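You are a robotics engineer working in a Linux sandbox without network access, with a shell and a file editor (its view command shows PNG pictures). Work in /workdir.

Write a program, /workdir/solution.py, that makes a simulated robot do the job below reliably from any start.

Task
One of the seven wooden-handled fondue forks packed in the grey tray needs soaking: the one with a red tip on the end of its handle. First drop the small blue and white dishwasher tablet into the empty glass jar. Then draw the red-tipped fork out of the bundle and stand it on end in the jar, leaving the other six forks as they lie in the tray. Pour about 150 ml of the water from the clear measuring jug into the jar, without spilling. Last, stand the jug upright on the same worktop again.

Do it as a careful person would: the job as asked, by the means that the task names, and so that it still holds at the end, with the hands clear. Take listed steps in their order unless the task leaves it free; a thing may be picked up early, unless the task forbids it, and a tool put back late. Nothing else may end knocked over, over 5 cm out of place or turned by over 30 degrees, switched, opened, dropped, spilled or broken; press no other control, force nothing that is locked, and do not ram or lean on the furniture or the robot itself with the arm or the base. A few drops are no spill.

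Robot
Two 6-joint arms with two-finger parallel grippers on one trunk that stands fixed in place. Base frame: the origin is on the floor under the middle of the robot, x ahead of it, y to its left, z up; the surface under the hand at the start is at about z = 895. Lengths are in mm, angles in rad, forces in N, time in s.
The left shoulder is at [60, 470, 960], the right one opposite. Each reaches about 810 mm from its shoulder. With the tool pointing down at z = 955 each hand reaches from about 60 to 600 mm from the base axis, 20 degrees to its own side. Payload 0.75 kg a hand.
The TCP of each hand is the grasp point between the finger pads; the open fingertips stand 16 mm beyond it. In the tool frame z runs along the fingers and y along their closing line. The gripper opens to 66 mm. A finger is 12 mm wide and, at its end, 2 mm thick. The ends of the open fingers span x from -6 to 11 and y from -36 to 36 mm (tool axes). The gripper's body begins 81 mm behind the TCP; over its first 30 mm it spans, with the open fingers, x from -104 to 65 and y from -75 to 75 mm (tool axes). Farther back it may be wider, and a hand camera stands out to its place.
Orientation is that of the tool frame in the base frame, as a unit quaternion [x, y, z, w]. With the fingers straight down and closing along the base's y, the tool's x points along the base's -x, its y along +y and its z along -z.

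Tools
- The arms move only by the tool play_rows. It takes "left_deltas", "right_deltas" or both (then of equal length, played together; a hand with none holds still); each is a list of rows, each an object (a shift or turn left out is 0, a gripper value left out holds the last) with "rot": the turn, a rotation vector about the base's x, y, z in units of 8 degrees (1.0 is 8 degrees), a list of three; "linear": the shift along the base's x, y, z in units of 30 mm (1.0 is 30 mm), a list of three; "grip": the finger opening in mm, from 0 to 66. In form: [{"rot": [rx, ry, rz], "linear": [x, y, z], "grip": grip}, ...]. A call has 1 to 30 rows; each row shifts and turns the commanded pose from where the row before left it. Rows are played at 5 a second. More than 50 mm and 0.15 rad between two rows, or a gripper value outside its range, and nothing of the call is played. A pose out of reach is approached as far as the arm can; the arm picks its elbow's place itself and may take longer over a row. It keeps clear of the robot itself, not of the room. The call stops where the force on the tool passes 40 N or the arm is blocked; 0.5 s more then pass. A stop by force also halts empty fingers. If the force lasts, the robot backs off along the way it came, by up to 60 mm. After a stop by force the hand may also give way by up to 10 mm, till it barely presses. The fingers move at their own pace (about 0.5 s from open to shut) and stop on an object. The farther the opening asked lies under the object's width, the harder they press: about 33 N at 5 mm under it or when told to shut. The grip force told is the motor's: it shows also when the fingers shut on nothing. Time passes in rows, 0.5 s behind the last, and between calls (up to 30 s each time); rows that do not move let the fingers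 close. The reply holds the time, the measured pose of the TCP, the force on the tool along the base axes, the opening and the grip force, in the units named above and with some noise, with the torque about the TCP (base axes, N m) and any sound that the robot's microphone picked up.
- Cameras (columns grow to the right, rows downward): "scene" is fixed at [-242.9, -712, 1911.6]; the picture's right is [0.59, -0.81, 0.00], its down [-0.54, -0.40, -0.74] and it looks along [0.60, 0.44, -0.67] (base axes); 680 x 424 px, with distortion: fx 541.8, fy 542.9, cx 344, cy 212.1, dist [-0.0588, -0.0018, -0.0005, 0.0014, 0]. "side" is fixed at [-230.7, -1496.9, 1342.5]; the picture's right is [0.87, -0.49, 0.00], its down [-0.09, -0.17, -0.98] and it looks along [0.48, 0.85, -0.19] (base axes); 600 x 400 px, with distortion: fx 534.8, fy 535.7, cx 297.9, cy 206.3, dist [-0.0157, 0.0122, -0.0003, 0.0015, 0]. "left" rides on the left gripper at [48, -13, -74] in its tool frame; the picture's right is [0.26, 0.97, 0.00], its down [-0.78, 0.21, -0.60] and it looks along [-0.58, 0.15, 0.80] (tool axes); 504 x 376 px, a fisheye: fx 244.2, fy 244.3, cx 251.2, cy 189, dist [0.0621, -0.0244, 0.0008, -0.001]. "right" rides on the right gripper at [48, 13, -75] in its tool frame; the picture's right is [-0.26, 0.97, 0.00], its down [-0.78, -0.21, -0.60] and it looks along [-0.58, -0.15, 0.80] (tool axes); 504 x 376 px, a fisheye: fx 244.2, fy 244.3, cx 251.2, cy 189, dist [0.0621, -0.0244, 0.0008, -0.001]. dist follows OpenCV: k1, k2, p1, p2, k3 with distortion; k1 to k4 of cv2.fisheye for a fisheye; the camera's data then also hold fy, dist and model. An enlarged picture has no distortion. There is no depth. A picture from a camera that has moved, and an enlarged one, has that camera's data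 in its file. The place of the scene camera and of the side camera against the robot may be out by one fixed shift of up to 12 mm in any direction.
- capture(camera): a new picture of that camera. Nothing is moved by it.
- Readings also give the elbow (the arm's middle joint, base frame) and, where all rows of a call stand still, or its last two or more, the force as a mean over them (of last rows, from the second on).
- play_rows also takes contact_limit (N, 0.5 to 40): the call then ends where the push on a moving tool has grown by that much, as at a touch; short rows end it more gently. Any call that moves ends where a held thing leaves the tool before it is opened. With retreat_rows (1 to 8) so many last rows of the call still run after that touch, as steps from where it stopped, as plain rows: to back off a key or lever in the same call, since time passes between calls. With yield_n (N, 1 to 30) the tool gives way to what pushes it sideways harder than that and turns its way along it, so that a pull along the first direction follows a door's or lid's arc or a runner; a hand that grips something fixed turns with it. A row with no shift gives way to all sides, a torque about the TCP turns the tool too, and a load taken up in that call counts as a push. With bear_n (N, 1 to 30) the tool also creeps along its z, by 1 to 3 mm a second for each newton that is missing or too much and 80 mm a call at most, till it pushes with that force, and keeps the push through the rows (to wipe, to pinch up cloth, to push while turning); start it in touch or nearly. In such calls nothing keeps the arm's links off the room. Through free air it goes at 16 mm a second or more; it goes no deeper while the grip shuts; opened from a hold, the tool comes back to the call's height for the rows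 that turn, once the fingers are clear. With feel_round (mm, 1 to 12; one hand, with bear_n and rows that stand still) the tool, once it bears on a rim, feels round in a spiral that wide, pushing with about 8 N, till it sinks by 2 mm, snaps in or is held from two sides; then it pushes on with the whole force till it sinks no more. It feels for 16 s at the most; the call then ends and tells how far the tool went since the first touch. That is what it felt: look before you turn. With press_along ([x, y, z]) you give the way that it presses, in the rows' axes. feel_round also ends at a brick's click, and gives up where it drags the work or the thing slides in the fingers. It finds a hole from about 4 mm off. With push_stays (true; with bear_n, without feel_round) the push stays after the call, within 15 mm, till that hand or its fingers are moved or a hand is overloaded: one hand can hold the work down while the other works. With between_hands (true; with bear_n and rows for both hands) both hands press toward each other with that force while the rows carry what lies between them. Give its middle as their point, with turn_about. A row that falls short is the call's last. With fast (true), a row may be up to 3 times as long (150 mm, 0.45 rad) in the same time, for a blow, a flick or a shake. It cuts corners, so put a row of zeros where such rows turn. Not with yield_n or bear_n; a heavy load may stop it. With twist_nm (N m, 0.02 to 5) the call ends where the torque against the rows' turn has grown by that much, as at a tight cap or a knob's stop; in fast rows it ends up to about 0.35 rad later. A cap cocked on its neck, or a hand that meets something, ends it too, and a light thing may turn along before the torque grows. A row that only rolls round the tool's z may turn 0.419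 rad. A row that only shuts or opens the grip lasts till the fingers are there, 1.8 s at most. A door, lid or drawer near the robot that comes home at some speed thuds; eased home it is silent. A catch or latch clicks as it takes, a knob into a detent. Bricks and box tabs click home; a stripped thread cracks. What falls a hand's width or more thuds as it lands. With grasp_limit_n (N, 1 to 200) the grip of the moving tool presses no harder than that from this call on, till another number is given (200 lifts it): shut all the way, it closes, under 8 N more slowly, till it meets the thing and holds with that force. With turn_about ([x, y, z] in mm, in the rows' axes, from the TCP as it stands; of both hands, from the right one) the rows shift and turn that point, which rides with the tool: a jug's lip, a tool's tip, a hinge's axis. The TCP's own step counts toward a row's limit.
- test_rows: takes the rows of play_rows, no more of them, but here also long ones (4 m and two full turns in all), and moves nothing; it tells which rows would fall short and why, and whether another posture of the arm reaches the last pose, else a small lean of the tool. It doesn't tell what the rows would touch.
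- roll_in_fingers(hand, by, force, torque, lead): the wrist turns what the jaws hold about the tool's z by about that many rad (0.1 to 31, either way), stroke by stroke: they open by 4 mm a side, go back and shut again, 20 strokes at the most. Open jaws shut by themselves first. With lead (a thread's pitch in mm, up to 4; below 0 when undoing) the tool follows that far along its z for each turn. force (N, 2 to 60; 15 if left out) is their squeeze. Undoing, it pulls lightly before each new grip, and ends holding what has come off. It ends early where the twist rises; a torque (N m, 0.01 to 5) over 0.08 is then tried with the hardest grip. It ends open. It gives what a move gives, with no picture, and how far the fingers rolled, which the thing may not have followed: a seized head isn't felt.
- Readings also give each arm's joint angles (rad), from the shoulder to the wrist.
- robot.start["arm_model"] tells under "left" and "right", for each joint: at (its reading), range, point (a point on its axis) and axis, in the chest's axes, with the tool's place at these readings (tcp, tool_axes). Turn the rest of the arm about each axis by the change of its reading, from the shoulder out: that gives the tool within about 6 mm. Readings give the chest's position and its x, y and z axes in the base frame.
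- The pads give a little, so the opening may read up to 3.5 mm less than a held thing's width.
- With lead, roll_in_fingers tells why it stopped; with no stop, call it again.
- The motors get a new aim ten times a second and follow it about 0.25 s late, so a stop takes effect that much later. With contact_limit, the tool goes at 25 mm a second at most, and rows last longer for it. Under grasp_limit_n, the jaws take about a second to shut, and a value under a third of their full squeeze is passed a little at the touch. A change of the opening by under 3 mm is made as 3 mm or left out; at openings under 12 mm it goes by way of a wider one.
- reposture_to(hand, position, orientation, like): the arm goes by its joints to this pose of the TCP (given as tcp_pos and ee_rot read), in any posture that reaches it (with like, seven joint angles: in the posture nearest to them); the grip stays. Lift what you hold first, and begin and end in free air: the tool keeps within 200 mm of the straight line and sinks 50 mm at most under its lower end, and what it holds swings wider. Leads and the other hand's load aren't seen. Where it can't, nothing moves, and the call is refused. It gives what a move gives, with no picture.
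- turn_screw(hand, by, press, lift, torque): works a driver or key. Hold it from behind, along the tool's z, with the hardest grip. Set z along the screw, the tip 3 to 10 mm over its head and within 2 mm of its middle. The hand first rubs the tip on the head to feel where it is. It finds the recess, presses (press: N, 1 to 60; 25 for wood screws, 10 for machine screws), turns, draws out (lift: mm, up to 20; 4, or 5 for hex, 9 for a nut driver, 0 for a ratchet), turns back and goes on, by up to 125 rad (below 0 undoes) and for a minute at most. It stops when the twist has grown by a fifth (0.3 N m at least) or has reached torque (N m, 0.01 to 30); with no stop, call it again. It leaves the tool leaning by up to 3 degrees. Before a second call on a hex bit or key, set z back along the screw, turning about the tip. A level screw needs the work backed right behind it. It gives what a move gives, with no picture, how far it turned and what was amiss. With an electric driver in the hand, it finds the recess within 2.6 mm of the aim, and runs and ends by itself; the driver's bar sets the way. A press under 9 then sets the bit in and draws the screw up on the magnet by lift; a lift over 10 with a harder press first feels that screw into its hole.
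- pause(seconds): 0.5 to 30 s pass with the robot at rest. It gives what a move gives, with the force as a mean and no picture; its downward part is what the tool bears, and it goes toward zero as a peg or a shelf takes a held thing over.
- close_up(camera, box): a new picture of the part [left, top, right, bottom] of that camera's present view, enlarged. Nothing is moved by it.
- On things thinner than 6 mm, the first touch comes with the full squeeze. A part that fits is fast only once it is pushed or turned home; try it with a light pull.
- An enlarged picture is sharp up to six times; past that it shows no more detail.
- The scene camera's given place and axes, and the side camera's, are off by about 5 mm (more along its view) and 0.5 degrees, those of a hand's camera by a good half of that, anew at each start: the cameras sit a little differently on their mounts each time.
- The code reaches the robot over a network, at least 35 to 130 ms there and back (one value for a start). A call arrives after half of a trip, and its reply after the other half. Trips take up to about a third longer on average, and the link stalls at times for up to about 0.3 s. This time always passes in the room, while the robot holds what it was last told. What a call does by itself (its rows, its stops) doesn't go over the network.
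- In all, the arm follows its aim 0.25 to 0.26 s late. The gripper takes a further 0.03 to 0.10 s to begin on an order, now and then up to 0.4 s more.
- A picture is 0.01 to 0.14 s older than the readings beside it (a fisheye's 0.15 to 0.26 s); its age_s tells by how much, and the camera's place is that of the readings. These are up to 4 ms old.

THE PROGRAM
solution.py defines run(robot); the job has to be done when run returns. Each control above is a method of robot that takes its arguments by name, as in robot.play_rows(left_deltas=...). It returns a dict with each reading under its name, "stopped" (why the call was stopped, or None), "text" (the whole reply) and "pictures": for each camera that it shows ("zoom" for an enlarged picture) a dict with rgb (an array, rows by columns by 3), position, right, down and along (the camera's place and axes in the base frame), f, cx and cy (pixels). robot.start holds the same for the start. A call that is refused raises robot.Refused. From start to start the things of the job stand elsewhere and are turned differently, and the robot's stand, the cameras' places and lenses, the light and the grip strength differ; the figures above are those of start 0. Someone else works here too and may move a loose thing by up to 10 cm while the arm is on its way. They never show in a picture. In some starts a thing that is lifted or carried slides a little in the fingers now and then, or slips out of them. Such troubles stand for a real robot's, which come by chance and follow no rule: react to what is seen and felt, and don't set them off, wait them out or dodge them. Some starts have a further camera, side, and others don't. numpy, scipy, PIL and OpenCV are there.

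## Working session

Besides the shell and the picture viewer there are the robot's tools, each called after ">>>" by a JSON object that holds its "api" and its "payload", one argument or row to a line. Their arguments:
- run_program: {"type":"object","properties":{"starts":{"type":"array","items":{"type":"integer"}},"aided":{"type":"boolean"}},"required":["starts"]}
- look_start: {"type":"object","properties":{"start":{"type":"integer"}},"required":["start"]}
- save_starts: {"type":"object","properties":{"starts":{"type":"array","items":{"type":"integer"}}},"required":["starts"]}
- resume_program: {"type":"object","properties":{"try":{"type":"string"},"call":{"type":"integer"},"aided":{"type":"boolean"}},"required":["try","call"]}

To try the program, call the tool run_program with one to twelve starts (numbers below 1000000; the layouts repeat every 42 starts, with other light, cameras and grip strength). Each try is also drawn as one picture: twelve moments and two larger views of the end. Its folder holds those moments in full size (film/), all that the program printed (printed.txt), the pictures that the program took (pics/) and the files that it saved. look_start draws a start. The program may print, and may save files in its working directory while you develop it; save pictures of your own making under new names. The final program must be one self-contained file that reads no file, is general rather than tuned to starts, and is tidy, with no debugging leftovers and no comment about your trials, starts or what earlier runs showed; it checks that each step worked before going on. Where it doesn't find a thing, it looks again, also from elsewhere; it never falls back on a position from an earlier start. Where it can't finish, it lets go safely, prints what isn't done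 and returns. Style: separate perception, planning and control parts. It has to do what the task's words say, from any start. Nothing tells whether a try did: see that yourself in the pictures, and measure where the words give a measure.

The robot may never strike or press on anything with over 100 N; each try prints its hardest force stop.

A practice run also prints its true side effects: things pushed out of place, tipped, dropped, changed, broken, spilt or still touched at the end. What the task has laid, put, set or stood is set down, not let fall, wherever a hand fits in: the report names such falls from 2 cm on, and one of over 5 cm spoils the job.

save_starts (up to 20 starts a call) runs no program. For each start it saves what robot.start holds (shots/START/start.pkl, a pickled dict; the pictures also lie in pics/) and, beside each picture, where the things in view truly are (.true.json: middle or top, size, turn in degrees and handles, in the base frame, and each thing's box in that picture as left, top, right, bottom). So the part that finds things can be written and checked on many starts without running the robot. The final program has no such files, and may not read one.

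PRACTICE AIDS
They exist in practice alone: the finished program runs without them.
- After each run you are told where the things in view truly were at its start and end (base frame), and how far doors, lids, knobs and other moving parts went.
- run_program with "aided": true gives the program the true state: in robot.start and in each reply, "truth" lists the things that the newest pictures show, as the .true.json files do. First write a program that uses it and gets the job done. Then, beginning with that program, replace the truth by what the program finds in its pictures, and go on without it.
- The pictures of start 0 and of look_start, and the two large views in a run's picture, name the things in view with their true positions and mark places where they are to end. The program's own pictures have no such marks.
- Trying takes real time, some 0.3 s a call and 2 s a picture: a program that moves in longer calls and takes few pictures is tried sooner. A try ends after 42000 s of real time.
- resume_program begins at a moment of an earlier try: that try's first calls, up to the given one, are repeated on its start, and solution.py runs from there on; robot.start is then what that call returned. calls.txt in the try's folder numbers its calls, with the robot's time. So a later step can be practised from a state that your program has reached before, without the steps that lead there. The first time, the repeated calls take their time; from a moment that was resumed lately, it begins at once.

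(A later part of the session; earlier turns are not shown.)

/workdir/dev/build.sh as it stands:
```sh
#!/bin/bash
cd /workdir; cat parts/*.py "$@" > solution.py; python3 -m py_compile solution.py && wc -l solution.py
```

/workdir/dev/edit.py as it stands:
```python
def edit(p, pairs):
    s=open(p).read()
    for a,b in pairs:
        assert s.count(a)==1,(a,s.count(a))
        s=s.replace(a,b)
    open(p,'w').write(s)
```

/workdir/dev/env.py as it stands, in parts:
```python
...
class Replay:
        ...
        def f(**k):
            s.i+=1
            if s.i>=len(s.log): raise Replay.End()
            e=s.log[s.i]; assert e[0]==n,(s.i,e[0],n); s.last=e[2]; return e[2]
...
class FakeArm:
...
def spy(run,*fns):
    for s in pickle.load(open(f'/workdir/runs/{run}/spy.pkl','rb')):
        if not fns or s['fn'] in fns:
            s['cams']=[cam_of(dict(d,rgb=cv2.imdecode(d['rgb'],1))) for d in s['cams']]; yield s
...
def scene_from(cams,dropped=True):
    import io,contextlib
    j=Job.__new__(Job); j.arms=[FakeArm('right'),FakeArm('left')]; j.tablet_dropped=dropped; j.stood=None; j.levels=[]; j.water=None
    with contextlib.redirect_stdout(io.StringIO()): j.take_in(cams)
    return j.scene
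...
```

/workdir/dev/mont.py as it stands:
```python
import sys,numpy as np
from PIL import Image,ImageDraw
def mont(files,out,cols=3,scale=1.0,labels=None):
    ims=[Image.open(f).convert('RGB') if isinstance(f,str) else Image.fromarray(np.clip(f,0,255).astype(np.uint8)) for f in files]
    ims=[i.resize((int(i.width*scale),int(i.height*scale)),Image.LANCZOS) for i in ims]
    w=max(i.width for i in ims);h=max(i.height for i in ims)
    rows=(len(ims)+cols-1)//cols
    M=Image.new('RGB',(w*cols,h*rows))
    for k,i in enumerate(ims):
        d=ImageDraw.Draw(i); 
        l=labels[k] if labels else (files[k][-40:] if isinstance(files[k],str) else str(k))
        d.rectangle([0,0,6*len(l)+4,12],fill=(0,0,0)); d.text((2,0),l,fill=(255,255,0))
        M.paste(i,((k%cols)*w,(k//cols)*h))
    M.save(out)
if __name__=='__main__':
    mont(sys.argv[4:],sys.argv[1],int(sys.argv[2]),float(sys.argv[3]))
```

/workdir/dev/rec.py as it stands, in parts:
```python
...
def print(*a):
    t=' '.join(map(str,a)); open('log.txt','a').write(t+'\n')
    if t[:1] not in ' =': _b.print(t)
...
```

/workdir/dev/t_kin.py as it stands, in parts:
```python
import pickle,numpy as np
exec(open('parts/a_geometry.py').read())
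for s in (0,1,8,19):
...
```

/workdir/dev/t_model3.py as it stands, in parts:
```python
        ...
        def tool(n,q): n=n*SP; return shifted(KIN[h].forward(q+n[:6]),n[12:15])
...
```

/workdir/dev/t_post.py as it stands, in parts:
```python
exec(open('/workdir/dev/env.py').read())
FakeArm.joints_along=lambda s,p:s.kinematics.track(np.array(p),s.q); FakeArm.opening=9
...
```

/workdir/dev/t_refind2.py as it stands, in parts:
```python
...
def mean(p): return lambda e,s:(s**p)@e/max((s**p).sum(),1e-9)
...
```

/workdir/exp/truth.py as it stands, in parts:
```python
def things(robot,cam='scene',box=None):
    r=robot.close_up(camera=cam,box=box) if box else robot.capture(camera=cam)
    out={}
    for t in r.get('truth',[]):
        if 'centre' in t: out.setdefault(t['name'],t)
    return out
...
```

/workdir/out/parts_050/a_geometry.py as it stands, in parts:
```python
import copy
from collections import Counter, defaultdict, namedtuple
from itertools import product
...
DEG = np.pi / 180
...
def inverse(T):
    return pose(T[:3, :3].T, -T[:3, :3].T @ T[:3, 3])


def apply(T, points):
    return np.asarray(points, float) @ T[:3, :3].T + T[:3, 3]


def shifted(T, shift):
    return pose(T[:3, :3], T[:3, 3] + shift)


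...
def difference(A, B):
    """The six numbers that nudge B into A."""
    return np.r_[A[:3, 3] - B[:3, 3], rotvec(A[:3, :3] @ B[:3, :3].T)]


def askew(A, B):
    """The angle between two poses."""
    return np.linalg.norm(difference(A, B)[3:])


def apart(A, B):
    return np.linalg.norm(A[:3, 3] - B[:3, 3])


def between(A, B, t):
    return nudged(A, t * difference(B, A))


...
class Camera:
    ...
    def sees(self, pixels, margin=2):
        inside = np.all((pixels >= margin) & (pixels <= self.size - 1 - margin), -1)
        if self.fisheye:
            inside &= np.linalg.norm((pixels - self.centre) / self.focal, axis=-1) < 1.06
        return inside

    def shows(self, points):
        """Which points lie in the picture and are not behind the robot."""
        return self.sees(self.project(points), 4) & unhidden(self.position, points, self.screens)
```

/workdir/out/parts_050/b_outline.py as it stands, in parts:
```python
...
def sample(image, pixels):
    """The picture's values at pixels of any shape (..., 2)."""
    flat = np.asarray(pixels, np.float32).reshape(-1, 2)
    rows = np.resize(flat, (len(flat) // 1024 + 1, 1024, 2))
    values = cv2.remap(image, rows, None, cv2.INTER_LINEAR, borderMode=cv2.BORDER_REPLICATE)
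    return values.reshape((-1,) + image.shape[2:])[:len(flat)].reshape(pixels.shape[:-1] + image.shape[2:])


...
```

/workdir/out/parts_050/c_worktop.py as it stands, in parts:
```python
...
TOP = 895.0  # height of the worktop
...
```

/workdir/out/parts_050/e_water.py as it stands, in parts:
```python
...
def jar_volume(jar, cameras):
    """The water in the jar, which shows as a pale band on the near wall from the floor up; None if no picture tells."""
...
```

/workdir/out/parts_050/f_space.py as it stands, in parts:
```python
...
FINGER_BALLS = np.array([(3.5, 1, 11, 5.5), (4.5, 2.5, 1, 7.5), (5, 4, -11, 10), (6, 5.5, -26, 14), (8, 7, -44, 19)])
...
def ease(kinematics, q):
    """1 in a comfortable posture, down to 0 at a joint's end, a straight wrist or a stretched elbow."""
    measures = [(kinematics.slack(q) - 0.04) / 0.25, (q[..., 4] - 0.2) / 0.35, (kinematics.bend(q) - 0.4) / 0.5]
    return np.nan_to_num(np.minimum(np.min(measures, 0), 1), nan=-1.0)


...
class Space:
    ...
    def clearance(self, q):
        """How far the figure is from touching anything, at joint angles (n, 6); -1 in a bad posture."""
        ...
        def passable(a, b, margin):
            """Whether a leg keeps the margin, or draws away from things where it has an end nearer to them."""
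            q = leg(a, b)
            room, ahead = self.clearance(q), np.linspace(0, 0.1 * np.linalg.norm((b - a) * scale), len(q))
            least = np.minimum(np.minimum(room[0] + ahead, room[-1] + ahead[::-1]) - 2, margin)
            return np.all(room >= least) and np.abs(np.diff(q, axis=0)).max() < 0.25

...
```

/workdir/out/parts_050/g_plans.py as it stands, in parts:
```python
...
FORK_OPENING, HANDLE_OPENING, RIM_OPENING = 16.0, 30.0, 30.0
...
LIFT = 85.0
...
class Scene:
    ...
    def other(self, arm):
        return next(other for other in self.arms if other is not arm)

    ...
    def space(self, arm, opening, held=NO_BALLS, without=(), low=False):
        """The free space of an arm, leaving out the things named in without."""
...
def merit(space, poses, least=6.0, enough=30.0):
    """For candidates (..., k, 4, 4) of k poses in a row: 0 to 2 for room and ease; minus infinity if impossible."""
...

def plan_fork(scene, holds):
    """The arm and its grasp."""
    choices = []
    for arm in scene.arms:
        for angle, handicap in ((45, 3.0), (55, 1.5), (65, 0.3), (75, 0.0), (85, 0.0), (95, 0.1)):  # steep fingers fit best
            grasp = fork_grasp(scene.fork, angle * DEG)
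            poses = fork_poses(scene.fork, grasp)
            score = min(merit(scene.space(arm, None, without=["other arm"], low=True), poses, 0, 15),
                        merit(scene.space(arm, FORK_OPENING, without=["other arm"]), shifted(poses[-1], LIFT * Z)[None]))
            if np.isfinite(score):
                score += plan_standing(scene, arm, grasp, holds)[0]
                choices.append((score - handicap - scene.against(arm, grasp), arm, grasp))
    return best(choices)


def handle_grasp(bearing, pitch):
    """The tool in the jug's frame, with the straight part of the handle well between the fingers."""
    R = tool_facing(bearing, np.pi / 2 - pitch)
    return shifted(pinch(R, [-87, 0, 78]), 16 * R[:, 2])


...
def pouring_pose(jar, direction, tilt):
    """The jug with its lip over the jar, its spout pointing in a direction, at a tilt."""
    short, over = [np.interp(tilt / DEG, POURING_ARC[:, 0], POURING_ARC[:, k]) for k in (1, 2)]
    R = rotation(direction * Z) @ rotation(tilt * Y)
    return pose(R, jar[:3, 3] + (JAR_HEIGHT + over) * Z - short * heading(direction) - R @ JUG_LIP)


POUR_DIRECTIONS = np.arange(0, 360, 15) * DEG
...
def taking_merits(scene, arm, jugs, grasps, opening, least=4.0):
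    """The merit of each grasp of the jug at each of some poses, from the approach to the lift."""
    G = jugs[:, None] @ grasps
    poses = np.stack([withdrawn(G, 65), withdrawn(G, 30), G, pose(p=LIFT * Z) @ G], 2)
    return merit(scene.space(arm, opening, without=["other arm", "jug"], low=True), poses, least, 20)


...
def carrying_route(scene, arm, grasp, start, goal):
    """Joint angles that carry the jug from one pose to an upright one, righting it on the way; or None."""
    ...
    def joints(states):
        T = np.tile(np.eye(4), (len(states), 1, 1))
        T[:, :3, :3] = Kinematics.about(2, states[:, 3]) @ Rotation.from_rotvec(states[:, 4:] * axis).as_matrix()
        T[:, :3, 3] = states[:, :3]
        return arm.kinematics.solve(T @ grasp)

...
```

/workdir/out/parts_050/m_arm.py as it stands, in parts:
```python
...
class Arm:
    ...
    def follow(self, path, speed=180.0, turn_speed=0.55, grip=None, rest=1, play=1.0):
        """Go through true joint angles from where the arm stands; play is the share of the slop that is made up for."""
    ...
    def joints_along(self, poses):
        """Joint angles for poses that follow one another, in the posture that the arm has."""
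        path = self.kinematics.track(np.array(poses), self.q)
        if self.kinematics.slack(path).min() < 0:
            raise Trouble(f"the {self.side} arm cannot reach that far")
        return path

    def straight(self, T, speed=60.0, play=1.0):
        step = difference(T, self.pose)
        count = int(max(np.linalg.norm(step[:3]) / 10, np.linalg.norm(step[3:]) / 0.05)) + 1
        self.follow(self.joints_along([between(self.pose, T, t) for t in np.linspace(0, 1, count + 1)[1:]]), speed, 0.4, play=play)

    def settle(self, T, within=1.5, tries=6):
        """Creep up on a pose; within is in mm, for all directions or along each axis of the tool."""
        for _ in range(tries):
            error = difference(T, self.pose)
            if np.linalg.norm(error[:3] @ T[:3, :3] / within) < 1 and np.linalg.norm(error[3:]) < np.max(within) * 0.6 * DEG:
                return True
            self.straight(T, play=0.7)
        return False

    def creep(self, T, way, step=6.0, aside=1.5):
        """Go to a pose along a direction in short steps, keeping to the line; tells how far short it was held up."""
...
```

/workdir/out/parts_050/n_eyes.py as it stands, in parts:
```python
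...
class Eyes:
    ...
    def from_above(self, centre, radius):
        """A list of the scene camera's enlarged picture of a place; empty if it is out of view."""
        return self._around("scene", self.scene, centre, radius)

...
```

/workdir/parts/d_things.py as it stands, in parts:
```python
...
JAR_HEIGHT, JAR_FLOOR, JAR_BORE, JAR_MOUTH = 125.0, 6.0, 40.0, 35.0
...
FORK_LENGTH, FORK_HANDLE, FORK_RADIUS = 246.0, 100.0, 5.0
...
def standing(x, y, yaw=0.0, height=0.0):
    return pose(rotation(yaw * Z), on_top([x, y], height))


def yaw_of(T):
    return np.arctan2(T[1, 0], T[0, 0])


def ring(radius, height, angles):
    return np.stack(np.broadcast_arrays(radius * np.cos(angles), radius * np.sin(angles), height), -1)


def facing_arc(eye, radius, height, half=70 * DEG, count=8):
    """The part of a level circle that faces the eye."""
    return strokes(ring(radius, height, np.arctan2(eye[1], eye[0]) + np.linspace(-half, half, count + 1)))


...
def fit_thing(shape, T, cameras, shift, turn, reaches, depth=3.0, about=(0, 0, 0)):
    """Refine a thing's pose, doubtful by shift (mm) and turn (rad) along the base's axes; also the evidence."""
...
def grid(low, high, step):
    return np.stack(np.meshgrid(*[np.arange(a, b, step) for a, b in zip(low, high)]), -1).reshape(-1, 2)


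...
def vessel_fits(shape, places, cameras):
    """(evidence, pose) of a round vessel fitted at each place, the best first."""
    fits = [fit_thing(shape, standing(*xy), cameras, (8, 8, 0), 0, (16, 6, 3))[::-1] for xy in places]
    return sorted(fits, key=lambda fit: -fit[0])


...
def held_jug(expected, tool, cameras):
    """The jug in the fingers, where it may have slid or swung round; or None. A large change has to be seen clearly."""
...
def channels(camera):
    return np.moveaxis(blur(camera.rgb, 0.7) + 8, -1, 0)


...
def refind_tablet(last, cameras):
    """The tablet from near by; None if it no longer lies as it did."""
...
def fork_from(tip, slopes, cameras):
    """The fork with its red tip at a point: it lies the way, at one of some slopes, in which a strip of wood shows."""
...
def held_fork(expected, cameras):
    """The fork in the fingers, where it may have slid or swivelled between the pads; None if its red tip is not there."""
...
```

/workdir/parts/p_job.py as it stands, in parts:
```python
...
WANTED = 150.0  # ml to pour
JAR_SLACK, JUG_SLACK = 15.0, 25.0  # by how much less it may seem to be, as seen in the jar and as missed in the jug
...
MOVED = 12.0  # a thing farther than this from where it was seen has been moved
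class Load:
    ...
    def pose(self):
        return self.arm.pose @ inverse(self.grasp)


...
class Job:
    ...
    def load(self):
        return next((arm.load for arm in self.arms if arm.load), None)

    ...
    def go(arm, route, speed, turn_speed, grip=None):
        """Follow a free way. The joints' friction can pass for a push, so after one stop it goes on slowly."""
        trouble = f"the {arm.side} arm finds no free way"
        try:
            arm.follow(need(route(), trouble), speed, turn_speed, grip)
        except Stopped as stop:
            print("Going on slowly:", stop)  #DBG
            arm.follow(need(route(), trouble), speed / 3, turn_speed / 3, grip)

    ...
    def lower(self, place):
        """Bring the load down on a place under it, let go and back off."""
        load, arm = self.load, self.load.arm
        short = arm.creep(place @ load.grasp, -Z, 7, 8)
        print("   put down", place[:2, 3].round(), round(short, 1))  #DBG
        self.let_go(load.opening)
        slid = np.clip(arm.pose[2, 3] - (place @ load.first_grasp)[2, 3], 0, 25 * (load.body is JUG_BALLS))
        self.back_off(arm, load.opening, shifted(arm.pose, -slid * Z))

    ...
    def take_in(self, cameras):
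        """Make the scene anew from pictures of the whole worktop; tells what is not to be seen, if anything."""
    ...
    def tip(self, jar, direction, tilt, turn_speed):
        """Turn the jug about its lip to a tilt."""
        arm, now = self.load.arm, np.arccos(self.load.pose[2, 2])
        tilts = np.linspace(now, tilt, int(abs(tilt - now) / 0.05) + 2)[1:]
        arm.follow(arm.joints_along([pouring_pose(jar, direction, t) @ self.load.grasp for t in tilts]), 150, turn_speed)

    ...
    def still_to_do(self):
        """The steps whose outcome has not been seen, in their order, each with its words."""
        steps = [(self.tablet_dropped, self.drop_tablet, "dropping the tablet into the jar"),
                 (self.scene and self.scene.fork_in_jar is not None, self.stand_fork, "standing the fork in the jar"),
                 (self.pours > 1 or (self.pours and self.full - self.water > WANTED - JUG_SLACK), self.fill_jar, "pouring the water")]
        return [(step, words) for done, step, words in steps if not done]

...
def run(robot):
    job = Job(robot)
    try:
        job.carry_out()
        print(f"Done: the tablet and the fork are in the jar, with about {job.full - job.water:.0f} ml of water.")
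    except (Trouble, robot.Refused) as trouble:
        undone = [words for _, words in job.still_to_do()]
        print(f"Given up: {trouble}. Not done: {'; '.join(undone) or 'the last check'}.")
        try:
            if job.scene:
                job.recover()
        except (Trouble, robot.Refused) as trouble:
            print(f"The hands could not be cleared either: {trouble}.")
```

```bash
cd /workdir && export OMP_NUM_THREADS=1 && cat > /tmp/e1.py <<'E'
import sys; sys.path.insert(0,'/workdir/dev')
from edit import edit
edit('parts/a_geometry.py',[
('import copy\n','''"""Soak the red-tipped fondue fork: the tablet into the jar, then the fork, then 150 ml of water from the jug.

Perception calibrates every camera on the worktop's speckle and fits the outlines of the known things.
Planning chooses hands, grasps and ways clear of what was seen. Control carries the steps out, with the
free hand watching the working one, and after each step looks at everything and goes on from what it sees.
"""

import copy
'''),
])
edit('parts/p_job.py',[
('''        except Stopped as stop:
            print("Going on slowly:", stop)  #DBG
''','''        except Stopped:
            print("Going on slowly")  #DBG
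'''),
('''        short = arm.creep(place @ load.grasp, -Z, 7, 8)
        print("   put down", place[:2, 3].round(), round(short, 1))  #DBG
''','''        arm.creep(place @ load.grasp, -Z, 7, 8)
        print("   put down", place[:2, 3].round(), round(load.pose[2, 3] - place[2, 3], 1))  #DBG
'''),
('''    except (Trouble, robot.Refused) as trouble:
        undone''','''    except Exception as trouble:  # whatever went wrong, the hands are to be cleared
        undone'''),
])
E
python3 /tmp/e1.py; cat > dev/final.sh <<'E'
#!/bin/bash
cd /workdir; cat parts/*.py | grep -v '#DBG' > ${1:-solution.py}; python3 -m py_compile ${1:-solution.py} && wc -l ${1:-solution.py}
E
chmod +x dev/final.sh; dev/final.sh /tmp/final.py; cat > dev/lint.py <<'E'
import ast,sys,re,collections
src=open(sys.argv[1]).read(); tree=ast.parse(src)
words=collections.Counter(re.findall(r'[A-Za-z_]\w*',src))
for n in ast.walk(tree):
    if isinstance(n,(ast.FunctionDef,ast.ClassDef)) and words[n.name]<2 and not n.name.startswith('__'): print('unused def',n.name)
    if isinstance(n,ast.FunctionDef):
        st={x.id for x in ast.walk(n) if isinstance(x,ast.Name) and isinstance(x.ctx,ast.Store)}|{a.arg for a in n.args.args}
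        ld={x.id for x in ast.walk(n) if isinstance(x,ast.Name) and isinstance(x.ctx,ast.Load)}
        u=st-ld-{'_','self'}
        if u: print('unused local',n.name,u)
st={x.attr for x in ast.walk(tree) if isinstance(x,ast.Attribute) and isinstance(x.ctx,ast.Store)}
ld={x.attr for x in ast.walk(tree) if isinstance(x,ast.Attribute) and isinstance(x.ctx,ast.Load)}
print('unused attrs',st-ld)
for n in tree.body:
    if isinstance(n,ast.Assign):
        for x in ast.walk(n):
            if isinstance(x,ast.Name) and isinstance(x.ctx,ast.Store) and words[x.id]<2: print('unused const',x.id)
    if isinstance(n,(ast.Import,ast.ImportFrom)):
        for a in n.names:
            if words[a.asname or a.name]<2: print('unused import',a.name)
L=[len(l) for l in src.split('\n')]; print('lines >120:',sum(l>120 for l in L),'>130:',sum(l>130 for l in L),'max',max(L))
print([l for l in src.split('\n') if 'print(' in l])
E
python3 dev/lint.py /tmp/final.py; dev/build.sh dev/rec.py; mkdir -p out/parts_051 && cp parts/* out/parts_051/
```

```text
2479 /tmp/final.py
unused attrs set()
lines >120: 54 >130: 11 max 145
['                print(f"While clearing the hands: {mishap}.")', '                print(f"While {words}: {mishap}.")', '        print(f"Done: the tablet and the fork are in the jar, with about {job.full - job.water:.0f} ml of water.")', '        print(f"Given up: {trouble}. Not done: {\'; \'.join(undone) or \'the last check\'}.")', '            print(f"The hands could not be cleared either: {trouble}.")']
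2568 solution.py
```

```bash
cd /workdir && grep -n '.\{121,\}' parts/*.py | grep -v '#DBG' | sed 's/^parts\///'
```

```text
a_geometry.py:232:        return np.stack([x * g + 2 * p1 * x * y + p2 * (r + 2 * x * x), y * g + p1 * (r + 2 * y * y) + 2 * p2 * x * y], -1)
c_worktop.py:49:    """Where a picture shows the worktop's speckle, where that is surely the open worktop, and where something pale dims it."""
c_worktop.py:56:        self.open = cv2.morphologyEx((view.bare & (tint < 0.2) & (light < 160)).astype(np.uint8), cv2.MORPH_OPEN, np.ones((11, 11))) > 0
c_worktop.py:126:            agree = cv2.findHomography(seen, places, cv2.RANSAC, 4.0 if reach > 15 else 1.5)[1] if len(seen) >= 12 else None
d_things.py:82:    return np.concatenate([strokes(middle + np.outer(np.linspace(-0.8, 0.8, 3), along * half)) for middle, along in lines])
d_things.py:168:    """For each of some poses of the jug in one place: how well a pale bar with two edges shows where its handle would be."""
d_things.py:200:             for b, jug in vessel_fits(jug_body_outline, places, cameras) if np.linalg.norm(jar[:2, 3] - jug[:2, 3]) > 80]
d_things.py:223:        T, evidence = fit_thing(jug_outline, start, cameras, 2.5, 0.08, (10, 5, 2), about=apply(inverse(expected), tool[:3, 3]))
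d_things.py:282:    """For each of many poses, up to 1: how well the tablet's blue, and its white where that faces up, fit the pictures."""
d_things.py:286:    points, normals = [np.einsum("nij,mj->nmi", tablets[:, :3, :3], v) for v in (spots * TABLET_SIZE / 2, np.trunc(spots))]
d_things.py:296:            found += (shown * white * sample(np.clip((channels(camera).min(0) - 140) / 30, 0, 1) * (1 - mask), pixels)).sum(-1)
d_things.py:307:                            for xy in middle[:2] + grid([-12, -12], [13, 13], 4) for yaw in np.arange(0, 360, 15) * DEG])
d_things.py:309:        T = fit_thing(tablet_outline, T, cameras, (3, 3, 3 * raised), (0.1 * raised, 0.1 * raised, 0.2), (4, 2, 1.5), 2.0)[0]
d_things.py:326:    tablets = np.array([nudged(last, np.r_[xy, 0, 0, 0, yaw]) for xy in grid([-18, -18], [19, 19], 3) for yaw in np.arange(-90, 90, 15) * DEG])
d_things.py:395:    return None if tip is None else fork_from(tip, np.arcsin((TOP + np.array([6, 30, 55]) - tip[2]) / FORK_LENGTH), cameras)
d_things.py:406:    """The fork in the fingers, where it may have slid or swivelled between the pads; None if its red tip is not there."""
d_things.py:434:    """How the fork leans in the jar, in the jar's frame; None if its red tip does not show up there as well as where it may lie.
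e_water.py:55:        if camera.shows(apply(jar, facing_arc(apply(inverse(jar), camera.position), JAR_BORE, 20, 45 * DEG).mean(1))).all():
e_water.py:60:            floor, level = edges[-1], np.argmin(step * (heights > 15))  # the lower edge, if there are two, is the jar's foot
f_space.py:27:    return (np.sqrt(np.maximum(squares, 0)) - body[..., :, None, 3] - other[..., None, :, 3]).min((-1, -2), initial=np.inf)
f_space.py:43:        fingers = [] if opening is None else [(FINGER_BALLS + [0, opening / 2, 0, 0]) * [1, side, 1, 1] for side in (-1, 1)]
f_space.py:126:        self.heavy = False  # under a heavy load, a stretched elbow is shunned like an obstacle: its friction would stop the arm
f_space.py:177:                    if self.clearance(joints(state[None]))[0] > margin and all(passable(state, way[j], margin) for j in (k - 1, k + 1)):
g_plans.py:13:# Bearing and pitch of the fingers on the jug's handle, in degrees; the more from the side, the less it can swivel in them
g_plans.py:17:POURING_ARC = np.array([(0, 75, 135), (20, 55, 105), (40, 28, 58), (52, 14, 36), (62, 10, 27), (82, 10, 17), (100, 10, 17)], float)
g_plans.py:92:    """The arm, its grasp and the tablet's width in it. Only as a last resort do the fingers go in among other things."""
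g_plans.py:99:                free, among = [merit(scene.space(arm, opening, without=["other arm"], low=True), poses, 2, 15) for opening in (width + 16, None)]
g_plans.py:160:        for angle, handicap in ((45, 3.0), (55, 1.5), (65, 0.3), (75, 0.0), (85, 0.0), (95, 0.1)):  # steep fingers fit best
g_plans.py:164:                        merit(scene.space(arm, FORK_OPENING, without=["other arm"]), shifted(poses[-1], LIFT * Z)[None]))
g_plans.py:178:    return np.array([handle_grasp(side * bearing, pitch) for side in (-1, 1) for bearing, pitch in np.array(angles) * DEG])
g_plans.py:227:    poses = np.array([[pouring_pose(scene.jar, direction, tilt) for tilt in tilts] for direction in POUR_DIRECTIONS]) @ grasp
g_plans.py:312:    """How to set the jug where pouring with it has more than the least worth, or else nearer to the hand that can pour; or None."""
g_plans.py:314:    jugs = np.array([standing(*place, yaw) for place in free_places(scene, here, 300) for yaw in np.arange(0, 360, 20) * DEG])
g_plans.py:332:                choices += [(scores[j], Restaging(arm, grasps[k], opening, jugs[j])) for j in np.argsort(-scores)[:2] if np.isfinite(scores[j])]
g_plans.py:334:        if carrying_route(scene, plan.arm, plan.grasp, *[shifted(T, LIFT * Z) for T in (scene.jug, plan.place)]) is not None:
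g_plans.py:355:    """The pose at which the held jug is set down: near a place, or exactly on it if that is wished and will do; or None."""
g_plans.py:356:    spots = [T[:2, 3] for T in (place, scene.jug) if scene.room.bare_around(T[None, :2, 3])[0] > 40 and apart(T, scene.jar) > 110]
g_plans.py:358:    jugs = np.array([standing(*xy, yaw_of(place) + turn) for xy in spots for turn in np.arange(0, 360, 20) * DEG]).reshape(-1, 4, 4)
g_plans.py:361:    scores = 2 * taking_merits(scene, arm, jugs, grasp[None], opening, 0)[:, 0] - changes + 5 * exactly * (changes < 1e-6)
g_plans.py:380:    """(handicap, place on the jar's floor) for the fork's prongs: off the tablet, and so that it leans out of the jug's way."""
h_posts.py:38:    points = np.concatenate([apply(scene.jar, ring(40, z, np.arange(6) * np.pi / 3)) for z in (5, 40, JAR_HEIGHT)] + [sights])
h_posts.py:40:    scores = np.where(ease(arm.kinematics, q) > 0.1, 0.5 * ease(arm.kinematics, q) + 4 * in_view.mean(1) - handicaps, -np.inf)
m_arm.py:149:        self.follow(self.joints_along([between(self.pose, T, t) for t in np.linspace(0, 1, count + 1)[1:]]), speed, 0.4, play=play)
m_arm.py:155:            if np.linalg.norm(error[:3] @ T[:3, :3] / within) < 1 and np.linalg.norm(error[3:]) < np.max(within) * 0.6 * DEG:
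n_eyes.py:12:    SURVEY = [(320, 330, 1160, -0.3, 0.25), (400, 330, 1170, -0.3, 0.6), (330, 80, 1160, -0.35, 0.45), (390, 140, 1140, -1.3, 0.25)]
n_eyes.py:13:    FURTHER = [(380, 430, 1150, -0.9, 0.6), (300, 220, 1170, 0.2, 0.1), (400, 220, 1150, -0.6, 0.7), (330, 60, 1140, -0.8, 0.25)]
p_job.py:14:    """What a hand holds: the tool in its frame, the opening that lets it go, where it may be set down, and its shape."""
p_job.py:38:        self.home, self.restagings = None, 0  # where the jug stood before it was first lifted, and how often it was set elsewhere
p_job.py:41:        self.levels, self.pours = [], 0  # the water levels seen since the last pouring, and how many pourings there were
p_job.py:284:            if seen is None or apart(seen, fork) > (MOVED if stage == "over" else 5) or seen[:3, 2] @ fork[:3, 2] < 0.98:
p_job.py:368:        cameras = self.eyes.from_hand(watcher, centre, 105, trim=watcher is not load.arm)[-1:] + self.eyes.from_above(centre, 130)
p_job.py:380:        arm.follow(arm.joints_along([pouring_pose(jar, direction, t) @ self.load.grasp for t in tilts]), 150, turn_speed)
p_job.py:383:        """Dip briskly to the tilt at which the jug keeps just what is to stay in it; once more if too little arrives."""
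p_job.py:453:                 (self.pours > 1 or (self.pours and self.full - self.water > WANTED - JUG_SLACK), self.fill_jar, "pouring the water")]
```

```bash
cd /workdir && export OMP_NUM_THREADS=1 && cat > /tmp/e2.py <<'E'
import sys; sys.path.insert(0,'/workdir/dev')
from edit import edit
edit('parts/a_geometry.py',[
('(r + 2 * x * x), y * g','(r + 2 * x * x),\n                         y * g'),
])
edit('parts/c_worktop.py',[
('"""Where a picture shows the worktop\'s speckle, where that is surely the open worktop, and where something pale dims it."""','"""Where a picture shows the speckle, where that is surely the open worktop, and where something pale dims it."""'),
('''        self.open = cv2.morphologyEx((view.bare & (tint < 0.2) & (light < 160)).astype(np.uint8), cv2.MORPH_OPEN, np.ones((11, 11))) > 0
''','''        grey = view.bare & (tint < 0.2) & (light < 160)
        self.open = cv2.morphologyEx(grey.astype(np.uint8), cv2.MORPH_OPEN, np.ones((11, 11))) > 0
'''),
('''            agree = cv2.findHomography(seen, places, cv2.RANSAC, 4.0 if reach > 15 else 1.5)[1] if len(seen) >= 12 else None
''','''            within = 4.0 if reach > 15 else 1.5
            agree = cv2.findHomography(seen, places, cv2.RANSAC, within)[1] if len(seen) >= 12 else None
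'''),
])
edit('parts/d_things.py',[
('along * half)) for middle, along in lines])','along * half))\n                           for middle, along in lines])'),
('"""For each of some poses of the jug in one place: how well a pale bar with two edges shows where its handle would be."""','"""For each of some turns of the jug: how well a pale bar with two edges shows where its handle would be."""'),
('''vessel_fits(jug_body_outline, places, cameras) if np.linalg.norm(jar[:2, 3] - jug[:2, 3]) > 80]''','''vessel_fits(jug_body_outline, places, cameras) if apart(jar, jug) > 80]'''),
('''        T, evidence = fit_thing(jug_outline, start, cameras, 2.5, 0.08, (10, 5, 2), about=apply(inverse(expected), tool[:3, 3]))
''','''        pads = apply(inverse(expected), tool[:3, 3])
        T, evidence = fit_thing(jug_outline, start, cameras, 2.5, 0.08, (10, 5, 2), about=pads)
'''),
('"""For each of many poses, up to 1: how well the tablet\'s blue, and its white where that faces up, fit the pictures."""','"""For each of many poses, up to 1: how well the tablet\'s blue, and its white if that faces up, fit the pictures."""'),
('tablets[:, :3, :3], v) for v in (spots','tablets[:, :3, :3], v)\n                       for v in (spots'),
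('''            found += (shown * white * sample(np.clip((channels(camera).min(0) - 140) / 30, 0, 1) * (1 - mask), pixels)).sum(-1)
''','''            whiteness = np.clip((channels(camera).min(0) - 140) / 30, 0, 1) * (1 - mask)
            found += (shown * white * sample(whiteness, pixels)).sum(-1)
'''),
('grid([-12, -12], [13, 13], 4) for yaw in','grid([-12, -12], [13, 13], 4)\n                            for yaw in'),
('''        T = fit_thing(tablet_outline, T, cameras, (3, 3, 3 * raised), (0.1 * raised, 0.1 * raised, 0.2), (4, 2, 1.5), 2.0)[0]
''','''        doubts = (3, 3, 3 * raised), (0.1 * raised, 0.1 * raised, 0.2)
        T = fit_thing(tablet_outline, T, cameras, *doubts, (4, 2, 1.5), 2.0)[0]
'''),
('np.r_[xy, 0, 0, 0, yaw]) for xy in grid','np.r_[xy, 0, 0, 0, yaw])\n                        for xy in grid'),
('''    return None if tip is None else fork_from(tip, np.arcsin((TOP + np.array([6, 30, 55]) - tip[2]) / FORK_LENGTH), cameras)
''','''    prongs = TOP + np.array([6, 30, 55])
    return None if tip is None else fork_from(tip, np.arcsin((prongs - tip[2]) / FORK_LENGTH), cameras)
'''),
('"""The fork in the fingers, where it may have slid or swivelled between the pads; None if its red tip is not there."""','"""The fork in the fingers, where it may have slid or swivelled; None if its red tip is not there."""'),
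('''"""How the fork leans in the jar, in the jar's frame; None if its red tip does not show up there as well as where it may lie.

    Where it is expected to stand, one picture will do.''','''"""How the fork leans in the jar, in the jar's frame; or None.

    Its red tip has to show up there as well as where it may lie. Where it is expected to stand, one picture will do.'''),
])
edit('parts/e_water.py',[
('''        if camera.shows(apply(jar, facing_arc(apply(inverse(jar), camera.position), JAR_BORE, 20, 45 * DEG).mean(1))).all():
''','''        eye = apply(inverse(jar), camera.position)
        if camera.shows(apply(jar, facing_arc(eye, JAR_BORE, 20, 45 * DEG).mean(1))).all():
'''),
("# the lower edge, if there are two, is the jar's foot","# of two edges, the lower is the jar's foot"),
])
edit('parts/f_space.py',[
('''    return (np.sqrt(np.maximum(squares, 0)) - body[..., :, None, 3] - other[..., None, :, 3]).min((-1, -2), initial=np.inf)
''','''    distances = np.sqrt(np.maximum(squares, 0)) - body[..., :, None, 3] - other[..., None, :, 3]
    return distances.min((-1, -2), initial=np.inf)
'''),
('''        fingers = [] if opening is None else [(FINGER_BALLS + [0, opening / 2, 0, 0]) * [1, side, 1, 1] for side in (-1, 1)]
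''','''        sides = () if opening is None else (-1, 1)
        fingers = [(FINGER_BALLS + [0, opening / 2, 0, 0]) * [1, side, 1, 1] for side in sides]
'''),
('# under a heavy load, a stretched elbow is shunned like an obstacle: its friction would stop the arm','# under a heavy load a stretched elbow is shunned, as its friction would stop the arm'),
('''                    if self.clearance(joints(state[None]))[0] > margin and all(passable(state, way[j], margin) for j in (k - 1, k + 1)):
''','''                    free = self.clearance(joints(state[None]))[0] > margin
                    if free and all(passable(state, way[j], margin) for j in (k - 1, k + 1)):
'''),
])
edit('parts/g_plans.py',[
("in degrees; the more from the side, the less it can swivel in them","in degrees; held from the side, it swivels least"),
('(52, 14, 36), (62, 10, 27), (82','(52, 14, 36),\n                        (62, 10, 27), (82'),
('"""The arm, its grasp and the tablet\'s width in it. Only as a last resort do the fingers go in among other things."""','"""The arm, its grasp and the tablet\'s width in it. Only as a last resort do the fingers go among other things."""'),
('poses, 2, 15) for opening in','poses, 2, 15)\n                               for opening in'),
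('(95, 0.1)):  # steep fingers fit best','(95, 0.1)):'),
('''def plan_fork(scene, holds):
    """The arm and its grasp."""''','''def plan_fork(scene, holds):
    """The arm and its grasp; steep fingers fit best between the forks."""'''),
('''            score = min(merit(scene.space(arm, None, without=["other arm"], low=True), poses, 0, 15),
                        merit(scene.space(arm, FORK_OPENING, without=["other arm"]), shifted(poses[-1], LIFT * Z)[None]))
''','''            lifted = shifted(poses[-1], LIFT * Z)
            score = min(merit(scene.space(arm, None, without=["other arm"], low=True), poses, 0, 15),
                        merit(scene.space(arm, FORK_OPENING, without=["other arm"]), lifted[None]))
'''),
('handle_grasp(side * bearing, pitch) for side in','handle_grasp(side * bearing, pitch)\n                     for side in'),
('for tilt in tilts] for direction in POUR_DIRECTIONS])','for tilt in tilts]\n                      for direction in POUR_DIRECTIONS])'),
('"""How to set the jug where pouring with it has more than the least worth, or else nearer to the hand that can pour; or None."""','"""How to set the jug where pouring has more than the least worth, or else nearer to the pouring hand; or None."""'),
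('standing(*place, yaw) for place in free_places','standing(*place, yaw)\n                     for place in free_places'),
('opening, jugs[j])) for j in np.argsort','opening, jugs[j]))\n                            for j in np.argsort'),
('''        if carrying_route(scene, plan.arm, plan.grasp, *[shifted(T, LIFT * Z) for T in (scene.jug, plan.place)]) is not None:
''','''        start, goal = shifted(scene.jug, LIFT * Z), shifted(plan.place, LIFT * Z)
        if carrying_route(scene, plan.arm, plan.grasp, start, goal) is not None:
'''),
('"""The pose at which the held jug is set down: near a place, or exactly on it if that is wished and will do; or None."""','"""Where the held jug is set down: near a place, or exactly on it if that is wished and will do; or None."""'),
('for T in (place, scene.jug) if scene.room','for T in (place, scene.jug)\n             if scene.room'),
('yaw_of(place) + turn) for xy in spots','yaw_of(place) + turn)\n                     for xy in spots'),
('''    scores = 2 * taking_merits(scene, arm, jugs, grasp[None], opening, 0)[:, 0] - changes + 5 * exactly * (changes < 1e-6)
''','''    scores = 2 * taking_merits(scene, arm, jugs, grasp[None], opening, 0)[:, 0] - changes
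    scores += 5 * exactly * (changes < 1e-6)
'''),
('"""(handicap, place on the jar\'s floor) for the fork\'s prongs: off the tablet, and so that it leans out of the jug\'s way."""','"""(handicap, place on the jar\'s floor) for the prongs: off the tablet, the fork leaning out of the jug\'s way."""'),
])
edit('parts/h_posts.py',[
('''    points = np.concatenate([apply(scene.jar, ring(40, z, np.arange(6) * np.pi / 3)) for z in (5, 40, JAR_HEIGHT)] + [sights])
''','''    wall = [apply(scene.jar, ring(40, z, np.arange(6) * np.pi / 3)) for z in (5, 40, JAR_HEIGHT)]
    points, easy = np.concatenate(wall + [sights]), ease(arm.kinematics, q)
'''),
('np.where(ease(arm.kinematics, q) > 0.1, 0.5 * ease(arm.kinematics, q) + 4','np.where(easy > 0.1, 0.5 * easy + 4'),
])
edit('parts/m_arm.py',[
('''        self.follow(self.joints_along([between(self.pose, T, t) for t in np.linspace(0, 1, count + 1)[1:]]), speed, 0.4, play=play)
''','''        poses = [between(self.pose, T, t) for t in np.linspace(0, 1, count + 1)[1:]]
        self.follow(self.joints_along(poses), speed, 0.4, play=play)
'''),
('''            error = difference(T, self.pose)
            if np.linalg.norm(error[:3] @ T[:3, :3] / within) < 1 and np.linalg.norm(error[3:]) < np.max(within) * 0.6 * DEG:
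                return True
            self.straight(T, play=0.7)
        return False
''','''            if apart(T, self.pose) < within and askew(T, self.pose) < within * 0.6 * DEG:
                break
            self.straight(T, play=0.7)
'''),
('"""Creep up on a pose; within is in mm, for all directions or along each axis of the tool."""','"""Creep up on a pose, till the tool is within some mm of it."""'),
])
edit('parts/n_eyes.py',[
('-0.3, 0.6), (330, 80','-0.3, 0.6),\n              (330, 80'),
('0.2, 0.1), (400, 220','0.2, 0.1),\n               (400, 220'),
])
edit('parts/p_job.py',[
('"""What a hand holds: the tool in its frame, the opening that lets it go, where it may be set down, and its shape."""','"""What a hand holds: the tool in its frame, the opening that frees it, where it may be set down, and its shape."""'),
('''        self.home, self.restagings = None, 0  # where the jug stood before it was first lifted, and how often it was set elsewhere
''','''        self.home = None  # where the jug stood before it was first lifted
        self.restagings = self.pours = 0  # how often it was set elsewhere, and how often poured from
'''),
('''        self.levels, self.pours = [], 0  # the water levels seen since the last pouring, and how many pourings there were
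''','''        self.levels = []  # the water levels seen since the last pouring
'''),
('''            if seen is None or apart(seen, fork) > (MOVED if stage == "over" else 5) or seen[:3, 2] @ fork[:3, 2] < 0.98:
''','''            allowed = MOVED if stage == "over" else 5
            if seen is None or apart(seen, fork) > allowed or seen[:3, 2] @ fork[:3, 2] < 0.98:
'''),
('''[-1:] + self.eyes.from_above(centre, 130)
        seen = held_jug(load.pose, load.arm.pose, cameras)''','''[-1:]
        seen = held_jug(load.pose, load.arm.pose, cameras + self.eyes.from_above(centre, 130))'''),
('''        arm.follow(arm.joints_along([pouring_pose(jar, direction, t) @ self.load.grasp for t in tilts]), 150, turn_speed)
''','''        poses = [pouring_pose(jar, direction, t) @ self.load.grasp for t in tilts]
        arm.follow(arm.joints_along(poses), 150, turn_speed)
'''),
('"""Dip briskly to the tilt at which the jug keeps just what is to stay in it; once more if too little arrives."""','"""Dip briskly to the tilt at which the jug keeps just what is to stay in it; again if too little arrives."""'),
('''        steps = [(self.tablet_dropped,''','''        poured = self.pours > 1 or (self.pours and self.full - self.water > WANTED - JUG_SLACK)
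        steps = [(self.tablet_dropped,'''),
('(self.pours > 1 or (self.pours and self.full - self.water > WANTED - JUG_SLACK), self.fill_jar','(poured, self.fill_jar'),
])
E
python3 /tmp/e2.py; grep -n "settle(" parts/*.py | cut -c1-140; dev/final.sh /tmp/final2.py; python3 dev/lint.py /tmp/final2.py | head -3; awk 'length>120{print FILENAME": "FNR": "length}' /tmp/final2.py; diff <(python3 -c "import ast;print(ast.unparse(ast.parse(open('/tmp/final.py').read())))") <(python3 -c "import ast;print(ast.unparse(ast.parse(open('/tmp/final2.py').read())))") | grep -c '^[<>]'
```

```text
parts/m_arm.py:152:    def settle(self, T, within=1.5, tries=6):
parts/p_job.py:105:        arm.settle(T, 3, 3)
parts/p_job.py:107:        arm.settle(withdrawn(T, 65), 8)
parts/p_job.py:142:        arm.settle(near, 3, 2)
parts/p_job.py:327:            arm.settle(entry, 2.5)
parts/p_job.py:330:            arm.settle(middle, 3, 2)
parts/p_job.py:421:                arm.settle(pouring_pose(jar, direction, tilt) @ grasp, 2.5)
2511 /tmp/final2.py
unused attrs set()
lines >120: 0 >130: 0 max 120
['                print(f"While clearing the hands: {mishap}.")', '                print(f"While {words}: {mishap}.")', '        print(f"Done: the tablet and the fork are in the jar, with about {job.full - job.water:.0f} ml of water.")', '        print(f"Given up: {trouble}. Not done: {\'; \'.join(undone) or \'the last check\'}.")', '            print(f"The hands could not be cleared either: {trouble}.")']
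101
```

```bash
cd /workdir && export OMP_NUM_THREADS=1 && cat > /tmp/q.py <<'E'
exec(open('/workdir/dev/env.py').read())
for x in list(spy('050_start1257','find_vessels')):
    j=Job.__new__(Job); j.arms=[FakeArm('right'),FakeArm('left')]; j.tablet_dropped=False; j.stood=None; j.levels=[]; j.water=None; j.scene=None
    import io,contextlib
    with contextlib.redirect_stdout(io.StringIO()) as f: m=j.take_in(x['cams'])
    print(m,f.getvalue().split('\n')[-2])
with contextlib.redirect_stdout(io.StringIO()):
    a=[(s['res'],jar_volume(s['args'][0],s['cams'])) for s in spy('050_start1257','jar_volume')]
    b=[apart(s['res'],refind_tablet(s['args'][0],s['cams'])) for s in spy('050_start1257','refind_tablet')]
    c=[apart(s['res'],held_jug(*s['args'],s['cams'])) for s in spy('050_start1257','held_jug')]
    d=[apart(s['res'],held_fork(*s['args'],s['cams'])) for s in spy('050_start1257','held_fork')]
print(a,np.round(b,1),np.round(c,1),np.round(d,1))
E
python3 /tmp/q.py; grep found runs/050_start1257/log.txt; N=1 python3 dev/t_margin.py 1 7 23; python3 dev/t_post.py 3 4; sed -i 's/j.stood=None; j.levels/j.scene=None; j.stood=None; j.levels/' dev/env.py; dev/build.sh dev/rec.py; cp parts/* out/parts_051/
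```

```text
None    found [[456.0, -119.0], [371.0, -162.0], [395.0, 11.0], [609.0, -187.0]] -1 in jar False False water 226
None    found [None, [370.0, -162.0], [395.0, 11.0], [609.0, -187.0]] -1 in jar True False water 224
None    found [None, [550.0, -105.0], [395.0, 10.0], [609.0, -187.0]] -1 in jar True True water 224
None    found [None, [550.0, -105.0], [395.0, 10.0], [613.0, -187.0]] -1 in jar True True water 77
[(np.float64(149.00218092523332), np.float64(147.74554386379742))] [0. 0.] [0. 0. 0. 0. 0. 0. 0.] [0.2 0. ]
   found [[456.0, -119.0], [371.0, -162.0], [395.0, 11.0], [609.0, -187.0]] -1 in jar False False water 227
   found [None, [370.0, -162.0], [395.0, 11.0], [609.0, -187.0]] -1 in jar True False water 224
   found [None, [550.0, -105.0], [395.0, 10.0], [609.0, -187.0]] -1 in jar True True water 224
   found [None, [550.0, -105.0], [395.0, 10.0], [613.0, -187.0]] -1 in jar True True water 78
1 [120] rR-122/155,50>rH-100,20 5.6 9s
7 [-30] rR72/155,50>lH90,20 5.7 9s
23 [30] rH68,40>rH90,20 5.9 9s
3 left off 64 dist 390 seen 6 | off 78 dist 390 seen 6
4 left off 30 dist 310 seen 3 | off 60 dist 310 seen 5
2600 solution.py
```

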